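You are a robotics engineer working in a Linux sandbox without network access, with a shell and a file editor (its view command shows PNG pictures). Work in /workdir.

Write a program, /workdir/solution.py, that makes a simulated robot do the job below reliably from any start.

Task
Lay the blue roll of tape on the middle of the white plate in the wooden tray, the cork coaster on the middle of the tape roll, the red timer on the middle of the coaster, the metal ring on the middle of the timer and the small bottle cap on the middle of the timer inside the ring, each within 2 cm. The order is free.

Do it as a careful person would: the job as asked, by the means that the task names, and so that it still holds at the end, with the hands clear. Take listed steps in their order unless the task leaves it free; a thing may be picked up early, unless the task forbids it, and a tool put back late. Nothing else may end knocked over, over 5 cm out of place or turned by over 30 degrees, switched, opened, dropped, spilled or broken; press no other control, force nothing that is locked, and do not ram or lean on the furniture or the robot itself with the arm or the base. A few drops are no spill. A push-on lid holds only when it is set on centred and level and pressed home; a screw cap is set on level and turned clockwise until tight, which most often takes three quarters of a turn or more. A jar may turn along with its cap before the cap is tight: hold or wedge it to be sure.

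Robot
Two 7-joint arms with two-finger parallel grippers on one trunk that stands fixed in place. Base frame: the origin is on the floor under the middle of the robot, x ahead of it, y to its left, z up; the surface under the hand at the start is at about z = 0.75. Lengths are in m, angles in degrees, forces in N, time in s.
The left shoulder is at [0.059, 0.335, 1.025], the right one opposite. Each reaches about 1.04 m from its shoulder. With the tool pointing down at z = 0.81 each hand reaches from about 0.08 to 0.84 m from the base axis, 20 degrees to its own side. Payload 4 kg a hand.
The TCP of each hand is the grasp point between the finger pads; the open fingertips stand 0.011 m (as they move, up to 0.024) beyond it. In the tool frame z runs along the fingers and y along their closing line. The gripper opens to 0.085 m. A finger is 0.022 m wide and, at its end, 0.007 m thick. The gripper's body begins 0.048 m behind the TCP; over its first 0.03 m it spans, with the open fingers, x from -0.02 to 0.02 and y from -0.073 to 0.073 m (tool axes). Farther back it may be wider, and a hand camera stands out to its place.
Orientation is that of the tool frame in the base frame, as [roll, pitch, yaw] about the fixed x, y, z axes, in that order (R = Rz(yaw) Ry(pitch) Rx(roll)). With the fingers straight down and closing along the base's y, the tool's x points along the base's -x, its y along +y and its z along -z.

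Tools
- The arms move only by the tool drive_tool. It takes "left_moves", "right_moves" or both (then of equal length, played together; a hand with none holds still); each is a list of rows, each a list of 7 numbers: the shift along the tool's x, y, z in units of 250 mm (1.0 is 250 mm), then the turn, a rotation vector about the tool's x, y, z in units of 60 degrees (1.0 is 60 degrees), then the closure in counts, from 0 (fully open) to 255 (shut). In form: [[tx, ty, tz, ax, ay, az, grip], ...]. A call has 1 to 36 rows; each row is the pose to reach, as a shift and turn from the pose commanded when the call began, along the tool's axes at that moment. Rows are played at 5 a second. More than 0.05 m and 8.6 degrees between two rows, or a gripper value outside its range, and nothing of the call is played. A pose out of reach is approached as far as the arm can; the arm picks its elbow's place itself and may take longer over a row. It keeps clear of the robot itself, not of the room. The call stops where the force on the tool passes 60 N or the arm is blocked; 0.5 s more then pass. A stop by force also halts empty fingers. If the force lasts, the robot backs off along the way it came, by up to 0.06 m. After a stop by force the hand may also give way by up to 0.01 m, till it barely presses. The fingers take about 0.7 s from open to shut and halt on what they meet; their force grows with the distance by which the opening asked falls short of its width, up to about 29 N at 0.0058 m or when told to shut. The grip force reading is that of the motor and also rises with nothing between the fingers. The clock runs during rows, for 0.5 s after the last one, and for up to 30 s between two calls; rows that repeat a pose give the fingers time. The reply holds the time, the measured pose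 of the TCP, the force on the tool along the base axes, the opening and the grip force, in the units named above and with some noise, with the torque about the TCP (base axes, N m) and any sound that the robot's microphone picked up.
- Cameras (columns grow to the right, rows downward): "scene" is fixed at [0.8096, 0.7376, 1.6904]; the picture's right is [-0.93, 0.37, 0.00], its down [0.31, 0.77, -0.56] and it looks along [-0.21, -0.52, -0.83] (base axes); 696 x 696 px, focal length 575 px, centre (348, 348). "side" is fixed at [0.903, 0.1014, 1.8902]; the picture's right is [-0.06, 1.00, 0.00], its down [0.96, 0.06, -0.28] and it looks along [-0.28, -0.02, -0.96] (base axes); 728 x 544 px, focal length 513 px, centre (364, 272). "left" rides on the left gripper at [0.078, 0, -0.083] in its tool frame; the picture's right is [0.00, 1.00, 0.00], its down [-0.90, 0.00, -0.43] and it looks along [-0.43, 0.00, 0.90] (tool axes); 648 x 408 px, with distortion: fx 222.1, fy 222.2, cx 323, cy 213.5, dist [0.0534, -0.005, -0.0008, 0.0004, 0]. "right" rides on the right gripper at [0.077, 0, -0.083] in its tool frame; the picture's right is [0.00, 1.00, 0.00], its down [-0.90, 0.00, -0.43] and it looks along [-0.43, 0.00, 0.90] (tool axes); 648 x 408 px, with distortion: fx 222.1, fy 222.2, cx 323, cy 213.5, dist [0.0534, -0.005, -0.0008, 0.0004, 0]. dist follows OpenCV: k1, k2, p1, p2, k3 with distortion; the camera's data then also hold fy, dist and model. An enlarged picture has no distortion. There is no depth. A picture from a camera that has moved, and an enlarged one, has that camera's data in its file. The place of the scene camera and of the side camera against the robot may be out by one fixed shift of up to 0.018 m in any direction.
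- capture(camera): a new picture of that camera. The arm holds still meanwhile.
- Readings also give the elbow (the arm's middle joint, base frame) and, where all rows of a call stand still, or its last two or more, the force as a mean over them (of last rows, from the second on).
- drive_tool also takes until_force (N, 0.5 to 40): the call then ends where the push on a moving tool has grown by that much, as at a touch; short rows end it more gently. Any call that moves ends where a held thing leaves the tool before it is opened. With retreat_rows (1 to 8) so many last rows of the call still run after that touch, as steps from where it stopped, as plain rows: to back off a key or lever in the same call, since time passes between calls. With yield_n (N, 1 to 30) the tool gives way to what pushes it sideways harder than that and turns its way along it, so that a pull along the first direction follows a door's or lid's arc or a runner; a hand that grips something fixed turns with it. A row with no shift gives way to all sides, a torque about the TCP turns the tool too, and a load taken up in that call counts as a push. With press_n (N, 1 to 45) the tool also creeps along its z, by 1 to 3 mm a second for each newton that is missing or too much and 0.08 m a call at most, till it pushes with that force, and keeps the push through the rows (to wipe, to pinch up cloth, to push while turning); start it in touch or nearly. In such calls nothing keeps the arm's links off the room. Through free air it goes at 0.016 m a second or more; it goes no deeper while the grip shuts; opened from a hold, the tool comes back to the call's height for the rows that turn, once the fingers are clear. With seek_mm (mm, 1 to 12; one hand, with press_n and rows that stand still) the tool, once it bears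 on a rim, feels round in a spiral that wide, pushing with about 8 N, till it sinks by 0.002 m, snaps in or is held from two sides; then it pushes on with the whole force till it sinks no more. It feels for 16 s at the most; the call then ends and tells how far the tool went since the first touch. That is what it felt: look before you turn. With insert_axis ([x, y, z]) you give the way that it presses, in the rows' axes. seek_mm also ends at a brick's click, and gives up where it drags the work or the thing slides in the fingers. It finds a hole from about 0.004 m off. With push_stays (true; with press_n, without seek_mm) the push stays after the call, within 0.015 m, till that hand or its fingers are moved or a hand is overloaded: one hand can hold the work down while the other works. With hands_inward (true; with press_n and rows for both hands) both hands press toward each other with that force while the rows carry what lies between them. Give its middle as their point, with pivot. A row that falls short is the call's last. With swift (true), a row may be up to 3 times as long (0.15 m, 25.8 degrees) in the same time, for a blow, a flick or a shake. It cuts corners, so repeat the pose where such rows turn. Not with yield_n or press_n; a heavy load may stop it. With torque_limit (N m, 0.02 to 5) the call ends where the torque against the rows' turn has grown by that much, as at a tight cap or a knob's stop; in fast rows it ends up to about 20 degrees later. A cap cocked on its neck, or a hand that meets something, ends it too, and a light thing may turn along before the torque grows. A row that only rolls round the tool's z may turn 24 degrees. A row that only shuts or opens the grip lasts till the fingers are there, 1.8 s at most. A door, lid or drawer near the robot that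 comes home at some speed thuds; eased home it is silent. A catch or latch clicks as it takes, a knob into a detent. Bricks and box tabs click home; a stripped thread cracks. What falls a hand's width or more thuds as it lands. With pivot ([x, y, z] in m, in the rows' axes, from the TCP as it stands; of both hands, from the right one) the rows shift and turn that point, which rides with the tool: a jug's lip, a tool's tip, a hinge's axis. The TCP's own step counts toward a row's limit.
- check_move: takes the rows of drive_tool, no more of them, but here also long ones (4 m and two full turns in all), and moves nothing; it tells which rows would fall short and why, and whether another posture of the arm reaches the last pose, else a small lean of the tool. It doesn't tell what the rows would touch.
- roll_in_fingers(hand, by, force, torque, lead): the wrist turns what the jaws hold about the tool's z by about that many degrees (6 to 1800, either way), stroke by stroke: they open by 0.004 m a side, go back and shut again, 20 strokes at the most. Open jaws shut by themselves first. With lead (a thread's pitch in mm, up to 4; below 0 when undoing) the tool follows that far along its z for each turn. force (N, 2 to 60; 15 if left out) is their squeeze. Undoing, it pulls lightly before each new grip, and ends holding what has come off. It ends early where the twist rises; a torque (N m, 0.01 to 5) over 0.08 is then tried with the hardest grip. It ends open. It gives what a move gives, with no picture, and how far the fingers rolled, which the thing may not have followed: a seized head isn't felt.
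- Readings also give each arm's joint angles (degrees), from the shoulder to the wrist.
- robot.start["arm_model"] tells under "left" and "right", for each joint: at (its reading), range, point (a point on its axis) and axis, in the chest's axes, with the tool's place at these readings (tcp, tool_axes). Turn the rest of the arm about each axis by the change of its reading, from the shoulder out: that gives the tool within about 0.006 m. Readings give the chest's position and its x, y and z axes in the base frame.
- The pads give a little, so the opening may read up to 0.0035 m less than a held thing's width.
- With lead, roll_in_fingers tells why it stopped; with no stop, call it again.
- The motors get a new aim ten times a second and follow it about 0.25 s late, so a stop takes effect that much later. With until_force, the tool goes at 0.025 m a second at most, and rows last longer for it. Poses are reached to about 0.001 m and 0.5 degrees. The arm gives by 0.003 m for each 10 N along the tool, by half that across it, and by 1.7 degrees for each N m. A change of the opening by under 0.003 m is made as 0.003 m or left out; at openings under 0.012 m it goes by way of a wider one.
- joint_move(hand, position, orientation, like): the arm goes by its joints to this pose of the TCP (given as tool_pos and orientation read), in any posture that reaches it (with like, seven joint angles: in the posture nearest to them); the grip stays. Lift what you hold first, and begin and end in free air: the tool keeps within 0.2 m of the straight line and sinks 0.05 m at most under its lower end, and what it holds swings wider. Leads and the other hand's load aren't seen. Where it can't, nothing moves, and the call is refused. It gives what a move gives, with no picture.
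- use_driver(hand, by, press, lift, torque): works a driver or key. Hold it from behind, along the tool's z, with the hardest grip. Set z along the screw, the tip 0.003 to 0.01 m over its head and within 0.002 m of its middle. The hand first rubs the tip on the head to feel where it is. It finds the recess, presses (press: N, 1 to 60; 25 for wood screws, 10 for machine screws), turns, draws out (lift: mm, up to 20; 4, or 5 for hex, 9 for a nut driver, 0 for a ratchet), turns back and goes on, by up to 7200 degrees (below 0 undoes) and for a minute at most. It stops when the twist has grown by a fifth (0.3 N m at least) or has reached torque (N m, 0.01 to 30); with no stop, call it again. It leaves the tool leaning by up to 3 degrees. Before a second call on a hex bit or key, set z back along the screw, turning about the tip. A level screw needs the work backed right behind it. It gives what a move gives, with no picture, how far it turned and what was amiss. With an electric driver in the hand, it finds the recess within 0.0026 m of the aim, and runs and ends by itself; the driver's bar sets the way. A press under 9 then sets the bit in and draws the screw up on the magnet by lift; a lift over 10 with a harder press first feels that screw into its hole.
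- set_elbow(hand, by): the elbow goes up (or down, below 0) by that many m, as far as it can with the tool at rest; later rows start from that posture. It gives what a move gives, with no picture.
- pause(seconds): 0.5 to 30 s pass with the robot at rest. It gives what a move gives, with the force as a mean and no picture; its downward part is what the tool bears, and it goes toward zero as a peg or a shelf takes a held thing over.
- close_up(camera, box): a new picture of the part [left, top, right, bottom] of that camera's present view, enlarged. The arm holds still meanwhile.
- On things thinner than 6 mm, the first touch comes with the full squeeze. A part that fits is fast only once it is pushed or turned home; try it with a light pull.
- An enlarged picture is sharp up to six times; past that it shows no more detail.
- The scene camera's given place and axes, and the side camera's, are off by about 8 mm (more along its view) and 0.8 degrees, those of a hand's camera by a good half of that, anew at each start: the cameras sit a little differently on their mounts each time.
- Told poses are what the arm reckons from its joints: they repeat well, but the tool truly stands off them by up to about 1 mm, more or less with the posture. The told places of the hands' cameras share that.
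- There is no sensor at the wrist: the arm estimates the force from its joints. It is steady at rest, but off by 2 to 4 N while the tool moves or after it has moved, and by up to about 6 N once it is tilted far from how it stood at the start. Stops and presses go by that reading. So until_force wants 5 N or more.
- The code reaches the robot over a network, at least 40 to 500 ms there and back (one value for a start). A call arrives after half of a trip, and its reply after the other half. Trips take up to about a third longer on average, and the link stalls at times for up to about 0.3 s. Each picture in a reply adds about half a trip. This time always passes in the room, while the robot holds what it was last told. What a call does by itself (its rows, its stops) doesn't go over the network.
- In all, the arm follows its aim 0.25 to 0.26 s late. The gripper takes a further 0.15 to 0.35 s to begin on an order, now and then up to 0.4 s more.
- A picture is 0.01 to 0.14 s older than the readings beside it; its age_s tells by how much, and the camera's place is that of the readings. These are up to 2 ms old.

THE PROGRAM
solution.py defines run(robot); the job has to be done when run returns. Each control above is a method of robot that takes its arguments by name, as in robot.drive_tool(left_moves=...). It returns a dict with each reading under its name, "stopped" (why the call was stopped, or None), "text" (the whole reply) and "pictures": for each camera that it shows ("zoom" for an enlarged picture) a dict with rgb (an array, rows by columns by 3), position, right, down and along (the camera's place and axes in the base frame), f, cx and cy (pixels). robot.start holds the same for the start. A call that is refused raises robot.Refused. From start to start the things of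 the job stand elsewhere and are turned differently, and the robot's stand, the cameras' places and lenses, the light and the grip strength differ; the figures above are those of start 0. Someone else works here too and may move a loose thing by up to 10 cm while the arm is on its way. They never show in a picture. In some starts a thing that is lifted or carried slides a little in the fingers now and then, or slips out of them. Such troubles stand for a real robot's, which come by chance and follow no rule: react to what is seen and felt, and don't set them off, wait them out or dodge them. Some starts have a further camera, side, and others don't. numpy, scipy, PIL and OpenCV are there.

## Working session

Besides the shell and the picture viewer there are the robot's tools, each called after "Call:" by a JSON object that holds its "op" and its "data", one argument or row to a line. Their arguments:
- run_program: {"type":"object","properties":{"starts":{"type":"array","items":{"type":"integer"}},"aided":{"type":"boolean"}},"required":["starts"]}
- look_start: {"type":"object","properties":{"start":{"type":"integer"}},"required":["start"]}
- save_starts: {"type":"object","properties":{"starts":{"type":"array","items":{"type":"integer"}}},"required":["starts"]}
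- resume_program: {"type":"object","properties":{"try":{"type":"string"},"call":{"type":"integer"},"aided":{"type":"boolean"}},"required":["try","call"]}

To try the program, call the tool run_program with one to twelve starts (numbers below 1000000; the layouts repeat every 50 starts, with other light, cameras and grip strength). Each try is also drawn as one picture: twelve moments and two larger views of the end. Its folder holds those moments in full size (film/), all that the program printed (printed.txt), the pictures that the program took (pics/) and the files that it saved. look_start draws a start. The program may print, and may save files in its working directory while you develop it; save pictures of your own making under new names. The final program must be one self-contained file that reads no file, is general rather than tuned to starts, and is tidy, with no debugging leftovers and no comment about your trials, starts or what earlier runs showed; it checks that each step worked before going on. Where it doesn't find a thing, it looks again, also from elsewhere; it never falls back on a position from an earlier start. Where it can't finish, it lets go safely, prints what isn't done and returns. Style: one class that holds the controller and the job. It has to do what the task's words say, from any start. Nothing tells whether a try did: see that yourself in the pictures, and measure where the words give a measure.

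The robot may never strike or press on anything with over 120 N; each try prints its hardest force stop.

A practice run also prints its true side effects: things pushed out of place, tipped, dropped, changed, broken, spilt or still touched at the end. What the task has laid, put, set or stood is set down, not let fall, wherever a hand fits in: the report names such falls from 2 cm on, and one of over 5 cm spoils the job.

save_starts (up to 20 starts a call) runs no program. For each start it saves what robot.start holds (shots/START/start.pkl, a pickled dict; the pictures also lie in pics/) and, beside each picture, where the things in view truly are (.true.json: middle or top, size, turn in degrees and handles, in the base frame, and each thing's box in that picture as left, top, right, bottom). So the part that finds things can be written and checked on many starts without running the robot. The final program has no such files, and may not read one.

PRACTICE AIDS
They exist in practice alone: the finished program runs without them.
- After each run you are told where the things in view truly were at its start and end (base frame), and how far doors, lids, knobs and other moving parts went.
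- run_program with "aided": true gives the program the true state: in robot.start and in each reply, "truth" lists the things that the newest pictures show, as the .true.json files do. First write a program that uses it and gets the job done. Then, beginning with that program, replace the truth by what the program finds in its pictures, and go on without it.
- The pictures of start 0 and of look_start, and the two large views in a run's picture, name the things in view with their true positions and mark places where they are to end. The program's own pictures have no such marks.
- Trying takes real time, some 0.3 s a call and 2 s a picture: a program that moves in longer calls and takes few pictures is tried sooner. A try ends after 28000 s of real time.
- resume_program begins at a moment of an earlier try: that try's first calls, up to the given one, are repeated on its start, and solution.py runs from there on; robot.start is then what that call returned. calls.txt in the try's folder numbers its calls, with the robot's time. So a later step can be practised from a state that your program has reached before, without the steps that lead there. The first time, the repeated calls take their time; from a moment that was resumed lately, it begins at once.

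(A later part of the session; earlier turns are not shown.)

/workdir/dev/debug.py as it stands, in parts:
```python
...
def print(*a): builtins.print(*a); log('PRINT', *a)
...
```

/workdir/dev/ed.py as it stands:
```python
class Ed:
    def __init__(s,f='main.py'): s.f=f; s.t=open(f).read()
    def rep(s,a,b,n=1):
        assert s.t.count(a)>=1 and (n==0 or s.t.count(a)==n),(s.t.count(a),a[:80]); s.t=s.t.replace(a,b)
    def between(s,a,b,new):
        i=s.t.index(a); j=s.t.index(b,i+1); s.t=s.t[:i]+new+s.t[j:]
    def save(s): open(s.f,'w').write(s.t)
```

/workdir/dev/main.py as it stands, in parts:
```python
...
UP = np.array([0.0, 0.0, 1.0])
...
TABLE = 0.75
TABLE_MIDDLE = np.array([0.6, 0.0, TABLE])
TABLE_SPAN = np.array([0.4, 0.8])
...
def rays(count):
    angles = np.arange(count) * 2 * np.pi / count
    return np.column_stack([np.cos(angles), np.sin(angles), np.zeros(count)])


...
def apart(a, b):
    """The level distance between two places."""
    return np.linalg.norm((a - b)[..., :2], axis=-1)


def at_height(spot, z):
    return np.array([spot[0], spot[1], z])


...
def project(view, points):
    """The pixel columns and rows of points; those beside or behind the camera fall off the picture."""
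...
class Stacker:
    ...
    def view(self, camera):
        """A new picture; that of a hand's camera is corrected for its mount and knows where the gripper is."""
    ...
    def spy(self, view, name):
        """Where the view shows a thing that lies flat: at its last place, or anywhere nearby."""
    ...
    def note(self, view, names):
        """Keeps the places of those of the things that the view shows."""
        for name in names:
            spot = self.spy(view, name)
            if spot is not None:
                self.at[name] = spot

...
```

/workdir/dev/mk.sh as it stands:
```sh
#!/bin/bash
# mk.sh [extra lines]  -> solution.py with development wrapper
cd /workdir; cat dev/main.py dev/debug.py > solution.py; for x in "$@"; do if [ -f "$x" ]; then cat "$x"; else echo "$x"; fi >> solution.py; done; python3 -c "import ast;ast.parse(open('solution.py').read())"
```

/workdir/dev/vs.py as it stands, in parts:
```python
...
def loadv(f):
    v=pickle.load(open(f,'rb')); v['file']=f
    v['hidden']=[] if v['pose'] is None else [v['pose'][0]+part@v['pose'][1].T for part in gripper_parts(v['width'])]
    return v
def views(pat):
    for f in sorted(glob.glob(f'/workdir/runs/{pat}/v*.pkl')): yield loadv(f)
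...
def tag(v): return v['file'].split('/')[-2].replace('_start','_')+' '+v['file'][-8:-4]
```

Call:
{"op": "run_program", "data": {
  "starts": [100,101,102,103,104,105,106,107,108,109,110,111],
  "aided": true
}}

```text
start 100: the program ran to its end; ended at 319 s after 167 calls; force stops 0; side effects: none; picture: runs/024_start100/film.png
truly, at the start (base frame, m): masking tape middle [0.757, 0.574, 0.762], turned 57.0 degrees; side plate top [0.73, 0.066, 0.765], turned -90.0 degrees; coaster middle [0.422, -0.179, 0.753], turned 39.0 degrees; kitchen timer middle [0.734, -0.399, 0.767], turned -3.0 degrees; coaster top [0.422, -0.179, 0.756], turned 39.0 degrees; napkin ring middle [0.486, 0.202, 0.764], turned 31.0 degrees; dial middle [0.734, -0.399, 0.798], turned to 0.0 degrees (shut 0.0, open 355.0); lid middle [0.77, 0.416, 0.756], turned -90.0 degrees; side plate middle [0.73, 0.066, 0.769], turned -90.0 degrees; wooden tray middle [0.73, 0.066, 0.781], turned -90.0 degrees
truly, at the end (base frame, m): masking tape middle [0.729, 0.067, 0.778], turned 0.0 degrees; side plate top [0.73, 0.066, 0.765], turned -90.0 degrees; coaster middle [0.729, 0.067, 0.793], turned 19.0 degrees; kitchen timer middle [0.728, 0.066, 0.813], turned 38.0 degrees; coaster top [0.729, 0.067, 0.796], turned 19.0 degrees; napkin ring middle [0.729, 0.068, 0.872], turned -6.0 degrees; dial middle [0.728, 0.066, 0.844], turned to 0.2 degrees (shut 0.0, open 355.0); lid middle [0.728, 0.066, 0.865], turned -119.0 degrees
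truly, parts that move: dial turns from 0 (shut) to 355 (open) degrees: 0 at the start, 0 to 0.2 on the way, 0.2 at the end; box end flap turns from 0 (shut) to 90 (open) degrees: 0 at the start, 0 to 0 on the way, 0 at the end
The stack is complete.

start 101: the program ran to its end; ended at 620 s after 304 calls; force stops 0; side effects: none; picture: runs/024_start101/film.png
truly, at the start (base frame, m): masking tape middle [0.828, 0.359, 0.762], turned -70.0 degrees; side plate top [0.78, -0.168, 0.765], turned -90.0 degrees; coaster middle [0.519, -0.091, 0.753], turned -112.0 degrees; kitchen timer middle [0.475, -0.472, 0.767], turned 114.0 degrees; coaster top [0.519, -0.091, 0.756], turned -112.0 degrees; napkin ring middle [0.664, 0.23, 0.764], turned 152.0 degrees; dial middle [0.475, -0.472, 0.798], turned to 0.0 degrees (shut 0.0, open 355.0); lid middle [0.82, 0.182, 0.756], turned -90.0 degrees; side plate middle [0.78, -0.168, 0.769], turned -90.0 degrees; wooden tray middle [0.78, -0.168, 0.781], turned -90.0 degrees
truly, at the end (base frame, m): masking tape middle [0.778, -0.166, 0.778], turned -93.0 degrees; side plate top [0.78, -0.168, 0.765], turned -90.0 degrees; coaster middle [0.778, -0.166, 0.793], turned -106.0 degrees; kitchen timer middle [0.775, -0.168, 0.813], turned 148.0 degrees; coaster top [0.778, -0.166, 0.796], turned -106.0 degrees; napkin ring middle [0.774, -0.167, 0.872], turned 155.0 degrees; dial middle [0.775, -0.168, 0.844], turned to 0.0 degrees (shut 0.0, open 355.0); lid middle [0.774, -0.167, 0.865], turned -119.0 degrees
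truly, parts that move: dial turns from 0 (shut) to 355 (open) degrees: 0 at the start, 0 to 0 on the way, 0 at the end; box end flap turns from 0 (shut) to 90 (open) degrees: 0 at the start, 0 to 0 on the way, 0 at the end; tuck tab turns from 0 (shut) to 80 (open) degrees: 3.1 at the start, 3.1 to 3.1 on the way, 3.1 at the end
Setback: the cap is not in the fingers
Setback: the ring is not in the fingers
The stack is complete.

start 102: the program ran to its end; ended at 433 s after 202 calls; force stops 0; side effects: none; picture: runs/024_start102/film.png
truly, at the start (base frame, m): masking tape middle [0.537, 0.586, 0.762], turned 47.0 degrees; side plate top [0.73, 0.085, 0.765], turned -90.0 degrees; coaster middle [0.462, -0.176, 0.753], turned 111.0 degrees; kitchen timer middle [0.621, -0.504, 0.767], turned 113.0 degrees; coaster top [0.462, -0.176, 0.756], turned 111.0 degrees; napkin ring middle [0.474, 0.273, 0.764], turned -164.0 degrees; dial middle [0.621, -0.504, 0.798], turned to 0.0 degrees (shut 0.0, open 355.0); lid middle [0.77, 0.435, 0.756], turned -90.0 degrees; side plate middle [0.73, 0.085, 0.769], turned -90.0 degrees; wooden tray middle [0.73, 0.085, 0.781], turned -90.0 degrees
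truly, at the end (base frame, m): masking tape middle [0.73, 0.087, 0.778], turned 29.0 degrees; side plate top [0.73, 0.085, 0.765], turned -90.0 degrees; coaster middle [0.731, 0.088, 0.793], turned 101.0 degrees; kitchen timer middle [0.731, 0.087, 0.813], turned 163.0 degrees; coaster top [0.731, 0.088, 0.796], turned 101.0 degrees; napkin ring middle [0.731, 0.089, 0.872], turned -127.0 degrees; dial middle [0.731, 0.087, 0.844], turned to 0.0 degrees (shut 0.0, open 355.0); lid middle [0.731, 0.088, 0.865], turned -118.0 degrees
truly, parts that move: dial turns from 0 (shut) to 355 (open) degrees: 0 at the start, 0 to 0.1 on the way, 0 at the end; box end flap turns from 0 (shut) to 90 (open) degrees: 0 at the start, 0 to 0 on the way, 0 at the end
Setback: the tape is not in the fingers
The stack is complete.

start 103: the program ran to its end; ended at 327 s after 166 calls; force stops 0; side effects: none; picture: runs/024_start103/film.png
truly, at the start (base frame, m): masking tape middle [0.454, 0.255, 0.762], turned -97.0 degrees; side plate top [0.73, -0.097, 0.765], turned -90.0 degrees; coaster middle [0.437, -0.329, 0.753], turned -8.0 degrees; kitchen timer middle [0.619, -0.474, 0.767], turned -168.0 degrees; coaster top [0.437, -0.329, 0.756], turned -8.0 degrees; napkin ring middle [0.427, -0.037, 0.764], turned -2.0 degrees; dial middle [0.619, -0.474, 0.798], turned to 0.0 degrees (shut 0.0, open 355.0); lid middle [0.77, 0.253, 0.756], turned -90.0 degrees; marker pen middle [0.817, -0.503, 0.759], turned -110.0 degrees
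truly, at the end (base frame, m): masking tape middle [0.729, -0.096, 0.778], turned -75.0 degrees; side plate top [0.73, -0.097, 0.765], turned -90.0 degrees; coaster middle [0.729, -0.097, 0.793], turned -4.0 degrees; kitchen timer middle [0.729, -0.098, 0.813], turned -134.0 degrees; coaster top [0.729, -0.097, 0.796], turned -4.0 degrees; napkin ring middle [0.729, -0.098, 0.872], turned -6.0 degrees; dial middle [0.729, -0.098, 0.844], turned to 0.2 degrees (shut 0.0, open 355.0); lid middle [0.729, -0.097, 0.865], turned -117.0 degrees
truly, parts that move: dial turns from 0 (shut) to 355 (open) degrees: 0 at the start, 0 to 0.3 on the way, 0.2 at the end; box end flap turns from 0 (shut) to 90 (open) degrees: 0 at the start, 0 to 0 on the way, 0 at the end
The stack is complete.

start 104: the program ran to its end; ended at 322 s after 162 calls; force stops 0; side effects: none; picture: runs/024_start104/film.png
truly, at the start (base frame, m): masking tape middle [0.537, 0.323, 0.762], turned 114.0 degrees; side plate top [0.731, 0.0, 0.765], turned -90.0 degrees; coaster middle [0.473, -0.293, 0.753], turned 71.0 degrees; kitchen timer middle [0.513, -0.426, 0.767], turned -87.0 degrees; coaster top [0.473, -0.293, 0.756], turned 71.0 degrees; napkin ring middle [0.423, 0.151, 0.764], turned -35.0 degrees; dial middle [0.513, -0.426, 0.798], turned to 0.0 degrees (shut 0.0, open 355.0); lid middle [0.771, 0.35, 0.756], turned -90.0 degrees; side plate middle [0.731, 0.0, 0.769], turned -90.0 degrees; wooden tray middle [0.731, 0.0, 0.781], turned -90.0 degrees
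truly, at the end (base frame, m): masking tape middle [0.731, 0.001, 0.778], turned 90.0 degrees; side plate top [0.731, 0.0, 0.765], turned -90.0 degrees; coaster middle [0.731, 0.001, 0.793], turned 86.0 degrees; kitchen timer middle [0.731, 0.001, 0.813], turned -50.0 degrees; coaster top [0.731, 0.001, 0.796], turned 86.0 degrees; napkin ring middle [0.731, 0.002, 0.872], turned 15.0 degrees; dial middle [0.731, 0.001, 0.844], turned to 0.3 degrees (shut 0.0, open 355.0); lid middle [0.731, 0.002, 0.865], turned -118.0 degrees
truly, parts that move: dial turns from 0 (shut) to 355 (open) degrees: 0 at the start, 0 to 0.3 on the way, 0.3 at the end; box end flap turns from 0 (shut) to 90 (open) degrees: 0 at the start, 0 to 0 on the way, 0 at the end
The stack is complete.

start 105: the program ran to its end; ended at 332 s after 164 calls; force stops 0; side effects: none; picture: runs/024_start105/film.png
truly, at the start (base frame, m): masking tape middle [0.362, 0.332, 0.762], turned 99.0 degrees; side plate top [0.68, -0.047, 0.765], turned -90.0 degrees; coaster middle [0.399, 0.023, 0.753], turned -136.0 degrees; kitchen timer middle [0.386, -0.266, 0.767], turned -94.0 degrees; coaster top [0.399, 0.023, 0.756], turned -136.0 degrees; napkin ring middle [0.534, 0.365, 0.764], turned -46.0 degrees; dial middle [0.386, -0.266, 0.798], turned to 0.0 degrees (shut 0.0, open 355.0); lid middle [0.72, 0.303, 0.756], turned -90.0 degrees; side plate middle [0.68, -0.047, 0.769], turned -90.0 degrees; wooden tray middle [0.68, -0.047, 0.781], turned -90.0 degrees
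truly, at the end (base frame, m): masking tape middle [0.68, -0.046, 0.778], turned 127.0 degrees; side plate top [0.68, -0.047, 0.765], turned -90.0 degrees; coaster middle [0.682, -0.046, 0.793], turned -141.0 degrees; kitchen timer middle [0.682, -0.047, 0.813], turned -22.0 degrees; coaster top [0.682, -0.046, 0.796], turned -141.0 degrees; napkin ring middle [0.683, -0.049, 0.872], turned -80.0 degrees; dial middle [0.682, -0.047, 0.844], turned to 0.2 degrees (shut 0.0, open 355.0); lid middle [0.682, -0.048, 0.865], turned -119.0 degrees
truly, parts that move: dial turns from 0 (shut) to 355 (open) degrees: 0 at the start, 0 to 0.2 on the way, 0.2 at the end; box end flap turns from 0 (shut) to 90 (open) degrees: 0 at the start, 0 to 0 on the way, 0 at the end
The stack is complete.

start 106: the program ran to its end; ended at 340 s after 163 calls; force stops 0; side effects: none; picture: runs/024_start106/film.png
truly, at the start (base frame, m): masking tape middle [0.48, 0.462, 0.762], turned -68.0 degrees; side plate top [0.73, -0.08, 0.765], turned -90.0 degrees; coaster middle [0.464, -0.425, 0.753], turned -122.0 degrees; kitchen timer middle [0.516, -0.289, 0.767], turned -94.0 degrees; coaster top [0.464, -0.425, 0.756], turned -122.0 degrees; napkin ring middle [0.434, 0.234, 0.764], turned 39.0 degrees; dial middle [0.516, -0.289, 0.798], turned to 0.0 degrees (shut 0.0, open 355.0); lid middle [0.77, 0.27, 0.756], turned -90.0 degrees; side plate middle [0.73, -0.08, 0.769], turned -90.0 degrees; wooden tray middle [0.73, -0.08, 0.781], turned -90.0 degrees
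truly, at the end (base frame, m): masking tape middle [0.73, -0.08, 0.778], turned -100.0 degrees; side plate top [0.73, -0.08, 0.765], turned -90.0 degrees; coaster middle [0.733, -0.079, 0.793], turned -131.0 degrees; kitchen timer middle [0.731, -0.079, 0.813], turned -79.0 degrees; coaster top [0.733, -0.079, 0.796], turned -131.0 degrees; napkin ring middle [0.731, -0.079, 0.872], turned 82.0 degrees; dial middle [0.731, -0.079, 0.844], turned to 0.0 degrees (shut 0.0, open 355.0); lid middle [0.73, -0.079, 0.865], turned -116.0 degrees
truly, parts that move: dial turns from 0 (shut) to 355 (open) degrees: 0 at the start, 0 to 0 on the way, 0 at the end; box end flap turns from 0 (shut) to 90 (open) degrees: 0 at the start, 0 to 0 on the way, 0 at the end
The stack is complete.

start 107: the program ran to its end; ended at 702 s after 312 calls; force stops 0; side effects: none; picture: runs/024_start107/film.png
truly, at the start (base frame, m): masking tape middle [0.508, 0.341, 0.762], turned 109.0 degrees; side plate top [0.726, -0.05, 0.765], turned -90.0 degrees; coaster middle [0.464, -0.151, 0.753], turned -38.0 degrees; kitchen timer middle [0.533, -0.546, 0.767], turned -40.0 degrees; coaster top [0.464, -0.151, 0.756], turned -38.0 degrees; napkin ring middle [0.451, 0.174, 0.764], turned -145.0 degrees; dial middle [0.533, -0.546, 0.798], turned to 0.0 degrees (shut 0.0, open 355.0); lid middle [0.766, 0.3, 0.756], turned -90.0 degrees; side plate middle [0.726, -0.05, 0.769], turned -90.0 degrees; wooden tray middle [0.726, -0.05, 0.781], turned -90.0 degrees
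truly, at the end (base frame, m): masking tape middle [0.725, -0.049, 0.778], turned 67.0 degrees; side plate top [0.726, -0.05, 0.765], turned -90.0 degrees; coaster middle [0.725, -0.05, 0.793], turned -39.0 degrees; kitchen timer middle [0.722, -0.051, 0.813], turned 7.0 degrees; coaster top [0.725, -0.05, 0.796], turned -39.0 degrees; napkin ring middle [0.722, -0.051, 0.872], turned -130.0 degrees; dial middle [0.722, -0.051, 0.844], turned to 0.7 degrees (shut 0.0, open 355.0); lid middle [0.722, -0.051, 0.865], turned -90.0 degrees
truly, parts that move: dial turns from 0 (shut) to 355 (open) degrees: 0 at the start, 0 to 0.7 on the way, 0.7 at the end
The stack is complete.

start 108: the program ran to its end; ended at 368 s after 173 calls; force stops 0; side effects: none; picture: runs/024_start108/film.png
truly, at the start (base frame, m): masking tape middle [0.481, 0.477, 0.762], turned -123.0 degrees; side plate top [0.73, -0.02, 0.765], turned -90.0 degrees; coaster middle [0.462, -0.356, 0.753], turned -124.0 degrees; kitchen timer middle [0.398, -0.496, 0.767], turned -21.0 degrees; coaster top [0.462, -0.356, 0.756], turned -124.0 degrees; napkin ring middle [0.376, 0.258, 0.764], turned 84.0 degrees; dial middle [0.398, -0.496, 0.798], turned to 0.0 degrees (shut 0.0, open 355.0); lid middle [0.77, 0.33, 0.756], turned -90.0 degrees; side plate middle [0.73, -0.02, 0.769], turned -90.0 degrees; wooden tray middle [0.73, -0.02, 0.781], turned -90.0 degrees
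truly, at the end (base frame, m): masking tape middle [0.731, -0.02, 0.778], turned -171.0 degrees; side plate top [0.73, -0.02, 0.765], turned -90.0 degrees; coaster middle [0.731, -0.02, 0.793], turned -120.0 degrees; kitchen timer middle [0.729, -0.022, 0.813], turned 76.0 degrees; coaster top [0.731, -0.02, 0.796], turned -120.0 degrees; napkin ring middle [0.73, -0.023, 0.872], turned 145.0 degrees; dial middle [0.729, -0.022, 0.844], turned to 0.3 degrees (shut 0.0, open 355.0); lid middle [0.729, -0.022, 0.865], turned -118.0 degrees
truly, parts that move: dial turns from 0 (shut) to 355 (open) degrees: 0 at the start, 0 to 0.3 on the way, 0.3 at the end; box end flap turns from 0 (shut) to 90 (open) degrees: 0 at the start, 0 to 0 on the way, 0 at the end
The stack is complete.

start 109: the program ran to its end; ended at 449 s after 249 calls; force stops 0; side effects: none; picture: runs/024_start109/film.png
truly, at the start (base frame, m): masking tape middle [0.709, 0.447, 0.762], turned 151.0 degrees; side plate top [0.637, -0.05, 0.765], turned -90.0 degrees; coaster middle [0.34, -0.157, 0.753], turned 98.0 degrees; kitchen timer middle [0.537, -0.405, 0.767], turned 122.0 degrees; coaster top [0.34, -0.157, 0.756], turned 98.0 degrees; napkin ring middle [0.397, 0.408, 0.764], turned 35.0 degrees; dial middle [0.537, -0.405, 0.798], turned to 0.0 degrees (shut 0.0, open 355.0); lid middle [0.677, 0.3, 0.756], turned -90.0 degrees; side plate middle [0.637, -0.05, 0.769], turned -90.0 degrees; wooden tray middle [0.637, -0.05, 0.781], turned -90.0 degrees
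truly, at the end (base frame, m): masking tape middle [0.635, -0.049, 0.778], turned 103.0 degrees; side plate top [0.637, -0.05, 0.765], turned -90.0 degrees; coaster middle [0.633, -0.049, 0.793], turned 78.0 degrees; kitchen timer middle [0.633, -0.05, 0.813], turned -162.0 degrees; coaster top [0.633, -0.049, 0.796], turned 78.0 degrees; napkin ring middle [0.634, -0.049, 0.872], turned 64.0 degrees; dial middle [0.633, -0.05, 0.844], turned to 0.0 degrees (shut 0.0, open 355.0); lid middle [0.633, -0.049, 0.865], turned -112.0 degrees; marker pen middle [0.767, -0.553, 0.759], turned -110.0 degrees
truly, parts that move: dial turns from 0 (shut) to 355 (open) degrees: 0 at the start, 0 to 0.3 on the way, 0 at the end; box end flap turns from 0 (shut) to 90 (open) degrees: 0 at the start, 0 to 0 on the way, 0 at the end
Setback: the timer is not in the fingers
Setback: the timer is not in the fingers
The stack is complete.

start 110: the program ran to its end; ended at 331 s after 176 calls; force stops 0; side effects: none; picture: runs/024_start110/film.png
truly, at the start (base frame, m): masking tape middle [0.711, 0.476, 0.762], turned -105.0 degrees; side plate top [0.68, -0.076, 0.765], turned -90.0 degrees; coaster middle [0.353, -0.255, 0.753], turned -161.0 degrees; kitchen timer middle [0.459, -0.408, 0.767], turned -143.0 degrees; coaster top [0.353, -0.255, 0.756], turned -161.0 degrees; napkin ring middle [0.363, 0.108, 0.764], turned 64.0 degrees; dial middle [0.459, -0.408, 0.798], turned to 0.0 degrees (shut 0.0, open 355.0); lid middle [0.72, 0.274, 0.756], turned -90.0 degrees; side plate middle [0.68, -0.076, 0.769], turned -90.0 degrees; wooden tray middle [0.68, -0.076, 0.781], turned -90.0 degrees; marker pen middle [0.767, -0.503, 0.759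], turned -110.0 degrees
truly, at the end (base frame, m): masking tape middle [0.68, -0.076, 0.778], turned -159.0 degrees; side plate top [0.68, -0.076, 0.765], turned -90.0 degrees; coaster middle [0.679, -0.076, 0.793], turned -152.0 degrees; kitchen timer middle [0.678, -0.078, 0.813], turned -109.0 degrees; coaster top [0.679, -0.076, 0.796], turned -152.0 degrees; napkin ring middle [0.678, -0.077, 0.872], turned 128.0 degrees; dial middle [0.678, -0.078, 0.844], turned to 0.2 degrees (shut 0.0, open 355.0); lid middle [0.678, -0.077, 0.865], turned -119.0 degrees; marker pen middle [0.767, -0.503, 0.759], turned -110.0 degrees
truly, parts that move: dial turns from 0 (shut) to 355 (open) degrees: 0 at the start, 0 to 0.2 on the way, 0.2 at the end; box end flap turns from 0 (shut) to 90 (open) degrees: 0 at the start, 0 to 0 on the way, 0 at the end; rear dust flap turns from 0 (shut) to 120 (open) degrees: 1.5 at the start, 1.5 to 1.5 on the way, 1.5 at the end
The stack is complete.

start 111: the program ran to its end; ended at 299 s after 160 calls; force stops 0; side effects: none; picture: runs/024_start111/film.png
truly, at the start (base frame, m): masking tape middle [0.51, 0.547, 0.762], turned -159.0 degrees; side plate top [0.73, 0.108, 0.765], turned -90.0 degrees; coaster middle [0.467, -0.147, 0.753], turned -151.0 degrees; kitchen timer middle [0.626, -0.284, 0.767], turned 114.0 degrees; coaster top [0.467, -0.147, 0.756], turned -151.0 degrees; napkin ring middle [0.535, 0.354, 0.764], turned -6.0 degrees; dial middle [0.626, -0.284, 0.798], turned to 0.0 degrees (shut 0.0, open 355.0); lid middle [0.77, 0.458, 0.756], turned -90.0 degrees; side plate middle [0.73, 0.108, 0.769], turned -90.0 degrees; wooden tray middle [0.73, 0.108, 0.781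], turned -90.0 degrees
truly, at the end (base frame, m): masking tape middle [0.729, 0.109, 0.778], turned 174.0 degrees; side plate top [0.73, 0.108, 0.765], turned -90.0 degrees; coaster middle [0.729, 0.109, 0.793], turned -151.0 degrees; kitchen timer middle [0.729, 0.109, 0.813], turned 142.0 degrees; coaster top [0.729, 0.109, 0.796], turned -151.0 degrees; napkin ring middle [0.729, 0.11, 0.872], turned -11.0 degrees; dial middle [0.729, 0.109, 0.844], turned to 0.0 degrees (shut 0.0, open 355.0); lid middle [0.729, 0.11, 0.865], turned -118.0 degrees
truly, parts that move: dial turns from 0 (shut) to 355 (open) degrees: 0 at the start, 0 to 0 on the way, 0 at the end; box end flap turns from 0 (shut) to 90 (open) degrees: 0 at the start, 0 to 0 on the way, 0 at the end
The stack is complete.
```

```bash
cd /workdir/runs; grep -E 'PICK|STACK|SIGHT|CLASP|TRACES|SURVEY|PRINT| NO |CHECK' 024_start107/log.txt | sed -e 's/array//g; s/  */ /g' | cut -c1-190 | head -70
```

```text
SURVEY {'plate': ([ 0.7267, -0.0479, 0.759 ]), 'tape': ([0.5088, 0.3401, 0.75 ]), 'ring': ([0.452 , 0.1751, 0.75 ]), 'cap': ([0.7669, 0.2991, 0.75 ]), 'coaster': ([ 0.4646, -0.149 , 0.75 ]),
STACK ['plate'] [] cpu 3
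PICK tape {'left': 1} 20 1 -15 [0.5088 0.3401 0.75 ] [ 0.7267 -0.0479 0.765 ]
 v21 pick/pick/has_moved tape NO sc 0.15 sh 0.03 gr -0.1 err -40.5 37.1 0.5 tilt 0
SIGHT tape [0.55 0.29 0.76] 0.02 -> 1.00 [0.546 0.293 0.762] [0. 0. 1.] true [0.546 0.294 0.762] 0 err [ 0. -1. 0.]
CLASP tape ['left'] 0.018 0.039999999999999994 head -0 lean 0 roll 0 [0.5465 0.2459 0.7915] land (0, ([ 0. , -0.047 , 0.0415]))
SIGHT ring [0.45 0.18 0.76] 0.02 -> 1.00 [0.451 0.174 0.764] [0. 0. 1.] true [0.451 0.174 0.764] 0 err [ 0. -0. 0.]
CLASP ring ['left'] 0.046 0.068 head -15 lean 10 roll 0 [0.4491 0.1742 0.7769] land (10, ([-0.0023, -0. , 0.0269]))
STACK ['plate'] [] cpu 31
SIGHT tape [0.55 0.29 0.76] 0.02 -> 1.00 [0.547 0.293 0.762] [0. 0. 1.] true [0.546 0.294 0.762] 0 err [ 1. -1. 0.]
CLASP tape ['left'] 0.018 0.039999999999999994 head -0 lean 0 roll 0 [0.5465 0.2459 0.7915] land (0, ([ 0. , -0.047 , 0.0415]))
SIGHT cap [0.77 0.3 0.76] 0.02 -> 1.00 [0.766 0.299 0.756] [0. 0. 1.] true [0.766 0.3 0.756] 0 err [ 0. -1. 0.]
CLASP cap ['left'] 0.032 0.054 head -0 lean 10 roll 0 [0.763 0.2992 0.7762] land (10, ([-0.0035, -0. , 0.0262]))
STACK ['plate'] [] cpu 50
SIGHT tape [0.55 0.29 0.76] 0.02 -> 1.00 [0.547 0.293 0.762] [0. 0. 1.] true [0.546 0.294 0.762] 0 err [ 1. -1. 0.]
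CLASP tape ['left'] 0.018 0.039999999999999994 head -0 lean 0 roll 0 [0.5466 0.2457 0.7915] land (0, ([ 0. , -0.047 , 0.0415]))
STACK ['plate'] [] cpu 55
PICK tape {'left': 1} 20 -3 -15 [0.72 0.3 0.75] [ 0.7267 -0.0479 0.765 ]
STACK ['plate', 'tape'] [1.0] cpu 56
PICK coaster {'left': 1, 'right': -1} 15 -8 6 [0.5462 0.2784 0.75 ] [ 0.7256 -0.0498 0.79 ]
 v51 pick/hover/has_moved coaster NO sc 0.04 sh 0.00 gr 0.0 err 94.2 427.4 0.0 tilt 0
 v51 pick/hover/has_moved coaster NO sc 0.54 sh 0.33 gr 0.0 err 149.5 292.4 9.0 tilt 0
 v52 pick/hover/has_moved coaster NO sc 0.04 sh 0.00 gr 0.0 err 72.2 423.4 0.0 tilt 0
PICK coaster {'left': 1, 'right': -1} 15 7 6 [ 0.4648 -0.149 0.75 ] [ 0.7256 -0.0498 0.79 ]
STACK ['plate', 'tape', 'coaster'] [1.6, 1.5] cpu 57
PICK timer {'right': 0} 15 -24 23 [ 0.5346 -0.5432 0.75 ] [ 0.7266 -0.0471 0.796 ]
STACK ['plate', 'tape', 'coaster', 'timer'] [1.6, 1.2, 4.1] cpu 58
PICK cap {'left': 0} 30 -37 -30 [ 0.5092 -0.0005 0.75 ] [ 0.7224 -0.0476 0.8585]
STACK ['plate', 'tape', 'coaster', 'timer', 'cap'] [1.6, 1.2, 5.3, 0.5] cpu 59
PICK ring {'left': 0} 30 -50 -30 [0.4505 0.0591 0.75 ] [ 0.7227 -0.0513 0.8585]
STACK ['plate', 'tape', 'coaster', 'timer', 'cap', 'ring'] [1.6, 1.2, 5.3, 1.6, 0.5] cpu 59
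PRINT The stack is complete.
```

```bash
cd /workdir/runs; grep -B5 -A3 'not in the fingers' 024_start109/log.txt | sed -e 's/array//g; s/  */ /g' | cut -c1-190; grep -E 'SIGHT' 024_start109/log.txt | cut -c1-170;  grep -B3 'not in the fingers' 024_start10[12]/log.txt | sed -e 's/array//g; s/  */ /g' | cut -c1-170
```

```text
 v34 pick/hover/has_moved timer ok sc 0.93 sh 1.00 gr 0.4 err -1.4 1.2 0.0 tilt 0
 #108 203 pick/pick r [0.5342, -0.4036, 0.8796] J[-12, 28, -5, 105, 4, 37, -3] F[0.5, -1.9, -1.4] w0.0851 
 #109 208 pick/pick r [0.5348, -0.4031, 0.7791] J[-11, 39, -3, 110, 5, 21, -4] F[0.0, 0.3, -1.8] w0.0851 
 v35 pick/pick/has_moved timer NO sc 0.00 sh 0.05 gr 0.2 err 82.5 -24.4 0.0 tilt 0
 #111 210 pick/set_jaws r [0.5349, -0.4033, 0.7794] J[-12, 39, -4, 110, 5, 22, -3] F[-0.2, 1.5, -1.7] w0.0499 
PRINT Setback: the timer is not in the fingers
 #112 212 release/set_jaws r [0.5349, -0.4033, 0.7794] J[-12, 39, -4, 110, 5, 22, -3] F[-0.2, 1.4, -1.5] w0.0851 
 #113 214 rise/shift r [0.5344, -0.4041, 0.9501] J[-14, 22, -6, 99, 2, 50, -1] F[0.9, 0.2, -2.4] w0.0851 
 #114 217 let_go/rest r [0.4003, -0.5205, 1.0304] J[-32, 13, -3, 95, 0, 72, 29] F[0.1, -1.1, -1.8] w0.0851 
--
 #148 263 pick/pick r [0.4516, -0.3632, 0.8801] J[-28, 22, -29, 120, 20, 32, -19] F[-1.0, 0.8, -1.1] w0.0851 
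 #149 268 pick/pick r [0.4513, -0.3627, 0.7798] J[-14, 34, -12, 126, 32, 13, -30] F[-1.4, 0.8, -0.4] w0.0851 
 v47 pick/pick/has_moved timer ok sc 0.84 sh 0.83 gr 0.5 err -1.2 0.8 0.0 tilt 0
 #151 270 pick/set_jaws r [0.4512, -0.3627, 0.7799] J[-14, 34, -12, 126, 32, 13, -30] F[-1.8, 0.7, 0.0] w0.0621 
 #152 272 bring/carry r [0.4515, -0.3617, 0.8703] J[-27, 23, -28, 121, 22, 30, -21] F[-0.2, -0.9, -2.9] w0.0506 stopped in row 7 (right hand): the held thing left the tool; the commanded pos
PRINT Setback: the timer is not in the fingers
 #153 273 release/set_jaws r [0.4511, -0.3621, 0.8705] J[-27, 23, -28, 121, 22, 30, -21] F[-0.1, -0.2, -1.4] w0.0851 
 #154 275 rise/shift r [0.4513, -0.3616, 0.95] J[-33, 14, -34, 113, 12, 45, -11] F[-0.7, -0.6, -0.8] w0.0851 
 #155 278 let_go/rest r [0.3998, -0.5206, 1.0297] J[-54, 15, -31, 95, 8, 72, 21] F[-0.3, 0.6, -1.1] w0.0851 
SIGHT timer [ 0.45 -0.38  0.78] 0.07 -> 1.00 [ 0.453 -0.362  0.781] [0. 0. 1.] true [ 0.453 -0.364  0.767] 0 err [-0.  2.  0.]
SIGHT timer [ 0.44 -0.38  0.78] 0.07 -> 1.00 [ 0.448 -0.362  0.781] [0. 0. 1.] true [ 0.448 -0.364  0.767] 0 err [-0.  2.  0.]
024_start101/log.txt- #134 284 pick/set_jaws l [0.8118, 0.1845, 0.7767] J[10, 58, 0, 80, -16, 2, 17] F[0.0, 2.3, -0.4] w0.0313 
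024_start101/log.txt- #135 286 bring/carry l [0.8118, 0.1851, 0.861] J[12, 50, 4, 79, -16, 12, 15] F[0.6, 2.4, -2.2] w0.0313 
024_start101/log.txt- #136 289 bring/carry l [0.7652, 0.0464, 0.8822] J[24, 48, 5, 80, -18, 14, 16] F[0.8, 0.5, -0.4] w0.0199 stopped in row 10 (left hand): the held thin
024_start101/log.txt:PRINT Setback: the cap is not in the fingers
--
024_start101/log.txt- #251 518 pick/set_jaws l [0.6567, 0.2322, 0.7793] J[2, 47, -9, 114, -13, -22, 17] F[1.7, 1.9, -0.1] w0.0447 
024_start101/log.txt- #252 521 bring/carry l [0.6566, 0.2319, 0.8629] J[5, 35, -5, 113, -16, -9, 18] F[1.5, 2.5, -1.4] w0.0447 
024_start101/log.txt- #253 523 bring/carry l [0.6756, 0.1097, 0.8829] J[22, 37, 3, 103, -19, 0, 17] F[1.0, 2.1, 0.0] w0.034 stopped in row 10 (left hand): the held thing 
024_start101/log.txt:PRINT Setback: the ring is not in the fingers
--
024_start102/log.txt- #53 119 pick/set_jaws l [0.513, 0.6269, 0.7798] J[-35, 44, -1, 97, 0, 29, 6] F[-0.7, 0.3, -0.5] w0.0184 
024_start102/log.txt- #54 121 bring/carry l [0.513, 0.6269, 0.8641] J[-35, 36, -1, 94, 0, 41, 6] F[0.2, 0.2, -0.5] w0.0184 
024_start102/log.txt- #55 125 bring/carry l [0.5792, 0.4148, 0.8644] J[-10, 34, -2, 97, 4, 39, -7] F[-1.0, 1.1, -0.8] w0.0065 stopped in row 16 (left hand): the held thin
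024_start102/log.txt:PRINT Setback: the tape is not in the fingers
```

```bash
cd /workdir/dev; cat > q7.py <<'E'
from vs import *
v=loadv('/workdir/runs/024_start107/v021.pkl')
im=v['rgb'][...,::-1].copy()
p=np.array([0.5462,0.2784,0.75])
for u,w in zip(*project(v,p+0.05*rays(60)+0.006*UP)): cv2.circle(im,(int(u),int(w)),1,(0,255,0),-1)
cv2.imwrite('m.png',im)
E
python3 q7.py
```

```text
(no output)
```

View /workdir/dev/m.png

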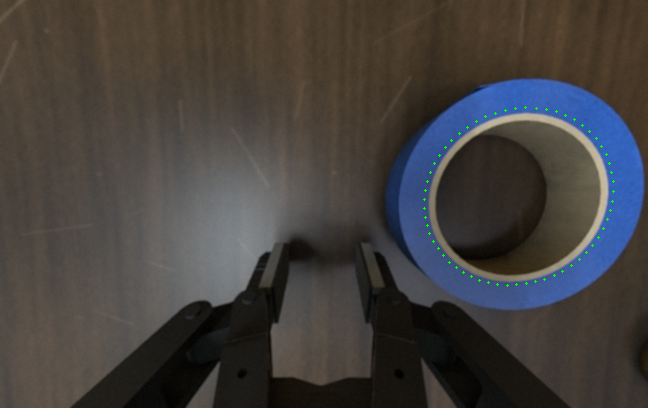

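```bash
cd /workdir/dev; cat > e.py <<'E'
from ed import Ed
e=Ed()
e.rep('''        """Where the view shows a thing that lies flat: at its last place, or anywhere nearby."""
''','''        """Where the view shows a thing that lies flat: at or near its last place or, without one, near the camera."""
''')
e.rep('''        low = np.maximum(view['position'][:2] - 0.35, TABLE_MIDDLE[:2] - TABLE_SPAN)
        high = np.minimum(view['position'][:2] + 0.35, TABLE_MIDDLE[:2] + TABLE_SPAN)
''','''        near, span = (self.at[name], 0.15) if name in self.at else (view['position'], 0.35)
        low = np.maximum(near[:2] - span, TABLE_MIDDLE[:2] - TABLE_SPAN)
        high = np.minimum(near[:2] + span, TABLE_MIDDLE[:2] + TABLE_SPAN)
''')
e.rep('''        self.note(views[0], [other for other in self.at if other != name and other not in self.stack])
        spots = [spot for view in views if (spot := self.spy(view, name)) is not None]
        if not spots:
            return None
        before, self.at[name] = self.at[name], np.mean(spots, axis=0)
''','''        spots = [spot for view in views if (spot := self.spy(view, name)) is not None]
        if not spots:
            return None
        before, self.at[name] = self.at[name], np.mean(spots, axis=0)
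        self.note(views[0], [other for other in self.at if other != name and other not in self.stack])
''')
e.save()
E
python3 e.py; ./mk.sh
cat > q8.py <<'E'
# replay spy on all has_moved views: false detections of neighbours / misses
from vs import *
import collections
class S(Stacker):
    def __init__(s): pass
C=collections.Counter()
for v in views('024_*'):
    if 'has_moved' not in v['who']: continue
    s=S(); s.at=dict(v['at']); s.stack=v['stack']; s.tray=(at_height(s.at['plate'],TABLE),np.eye(3))
    for n in s.at:
        if n in s.stack: continue
        t=v['T'][n]
        if t is not None and apart(t,s.at[n])>.01: print(tag(v),n,'moved %.0f'%(1e3*apart(t,s.at[n])),end=' '); mv=1
        else: mv=0
        r=s.spy(v,n)
        if mv: print('->',None if r is None else (r-t)*1e3)
        if r is not None:
            C['seen']+=1
            if t is not None and apart(r,t)>.006: print('FALSE',tag(v),n,(r-t)*1e3); C['false']+=1
            s.at[n]=r
print(C)
E
python3 q8.py
```

```text
FALSE 024_100 v021 cap [0.6 7.5 0.5]
FALSE 024_103 v019 cap [-6.6  2.3  0.5]
024_107 v021 tape moved 59 -> [0.7 0.1 0.5]
024_107 v046 coaster moved 437 -> None
024_107 v047 coaster moved 437 -> None
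024_107 v051 coaster moved 437 -> None
024_107 v052 coaster moved 437 -> None
024_108 v026 coaster moved 71 -> [0.6 1.  0. ]
024_108 v027 coaster moved 71 -> None
FALSE 024_109 v019 cap [2.5 5.9 0.5]
024_109 v035 timer moved 92 -> None
Counter({'seen': 197, 'false': 3})
```

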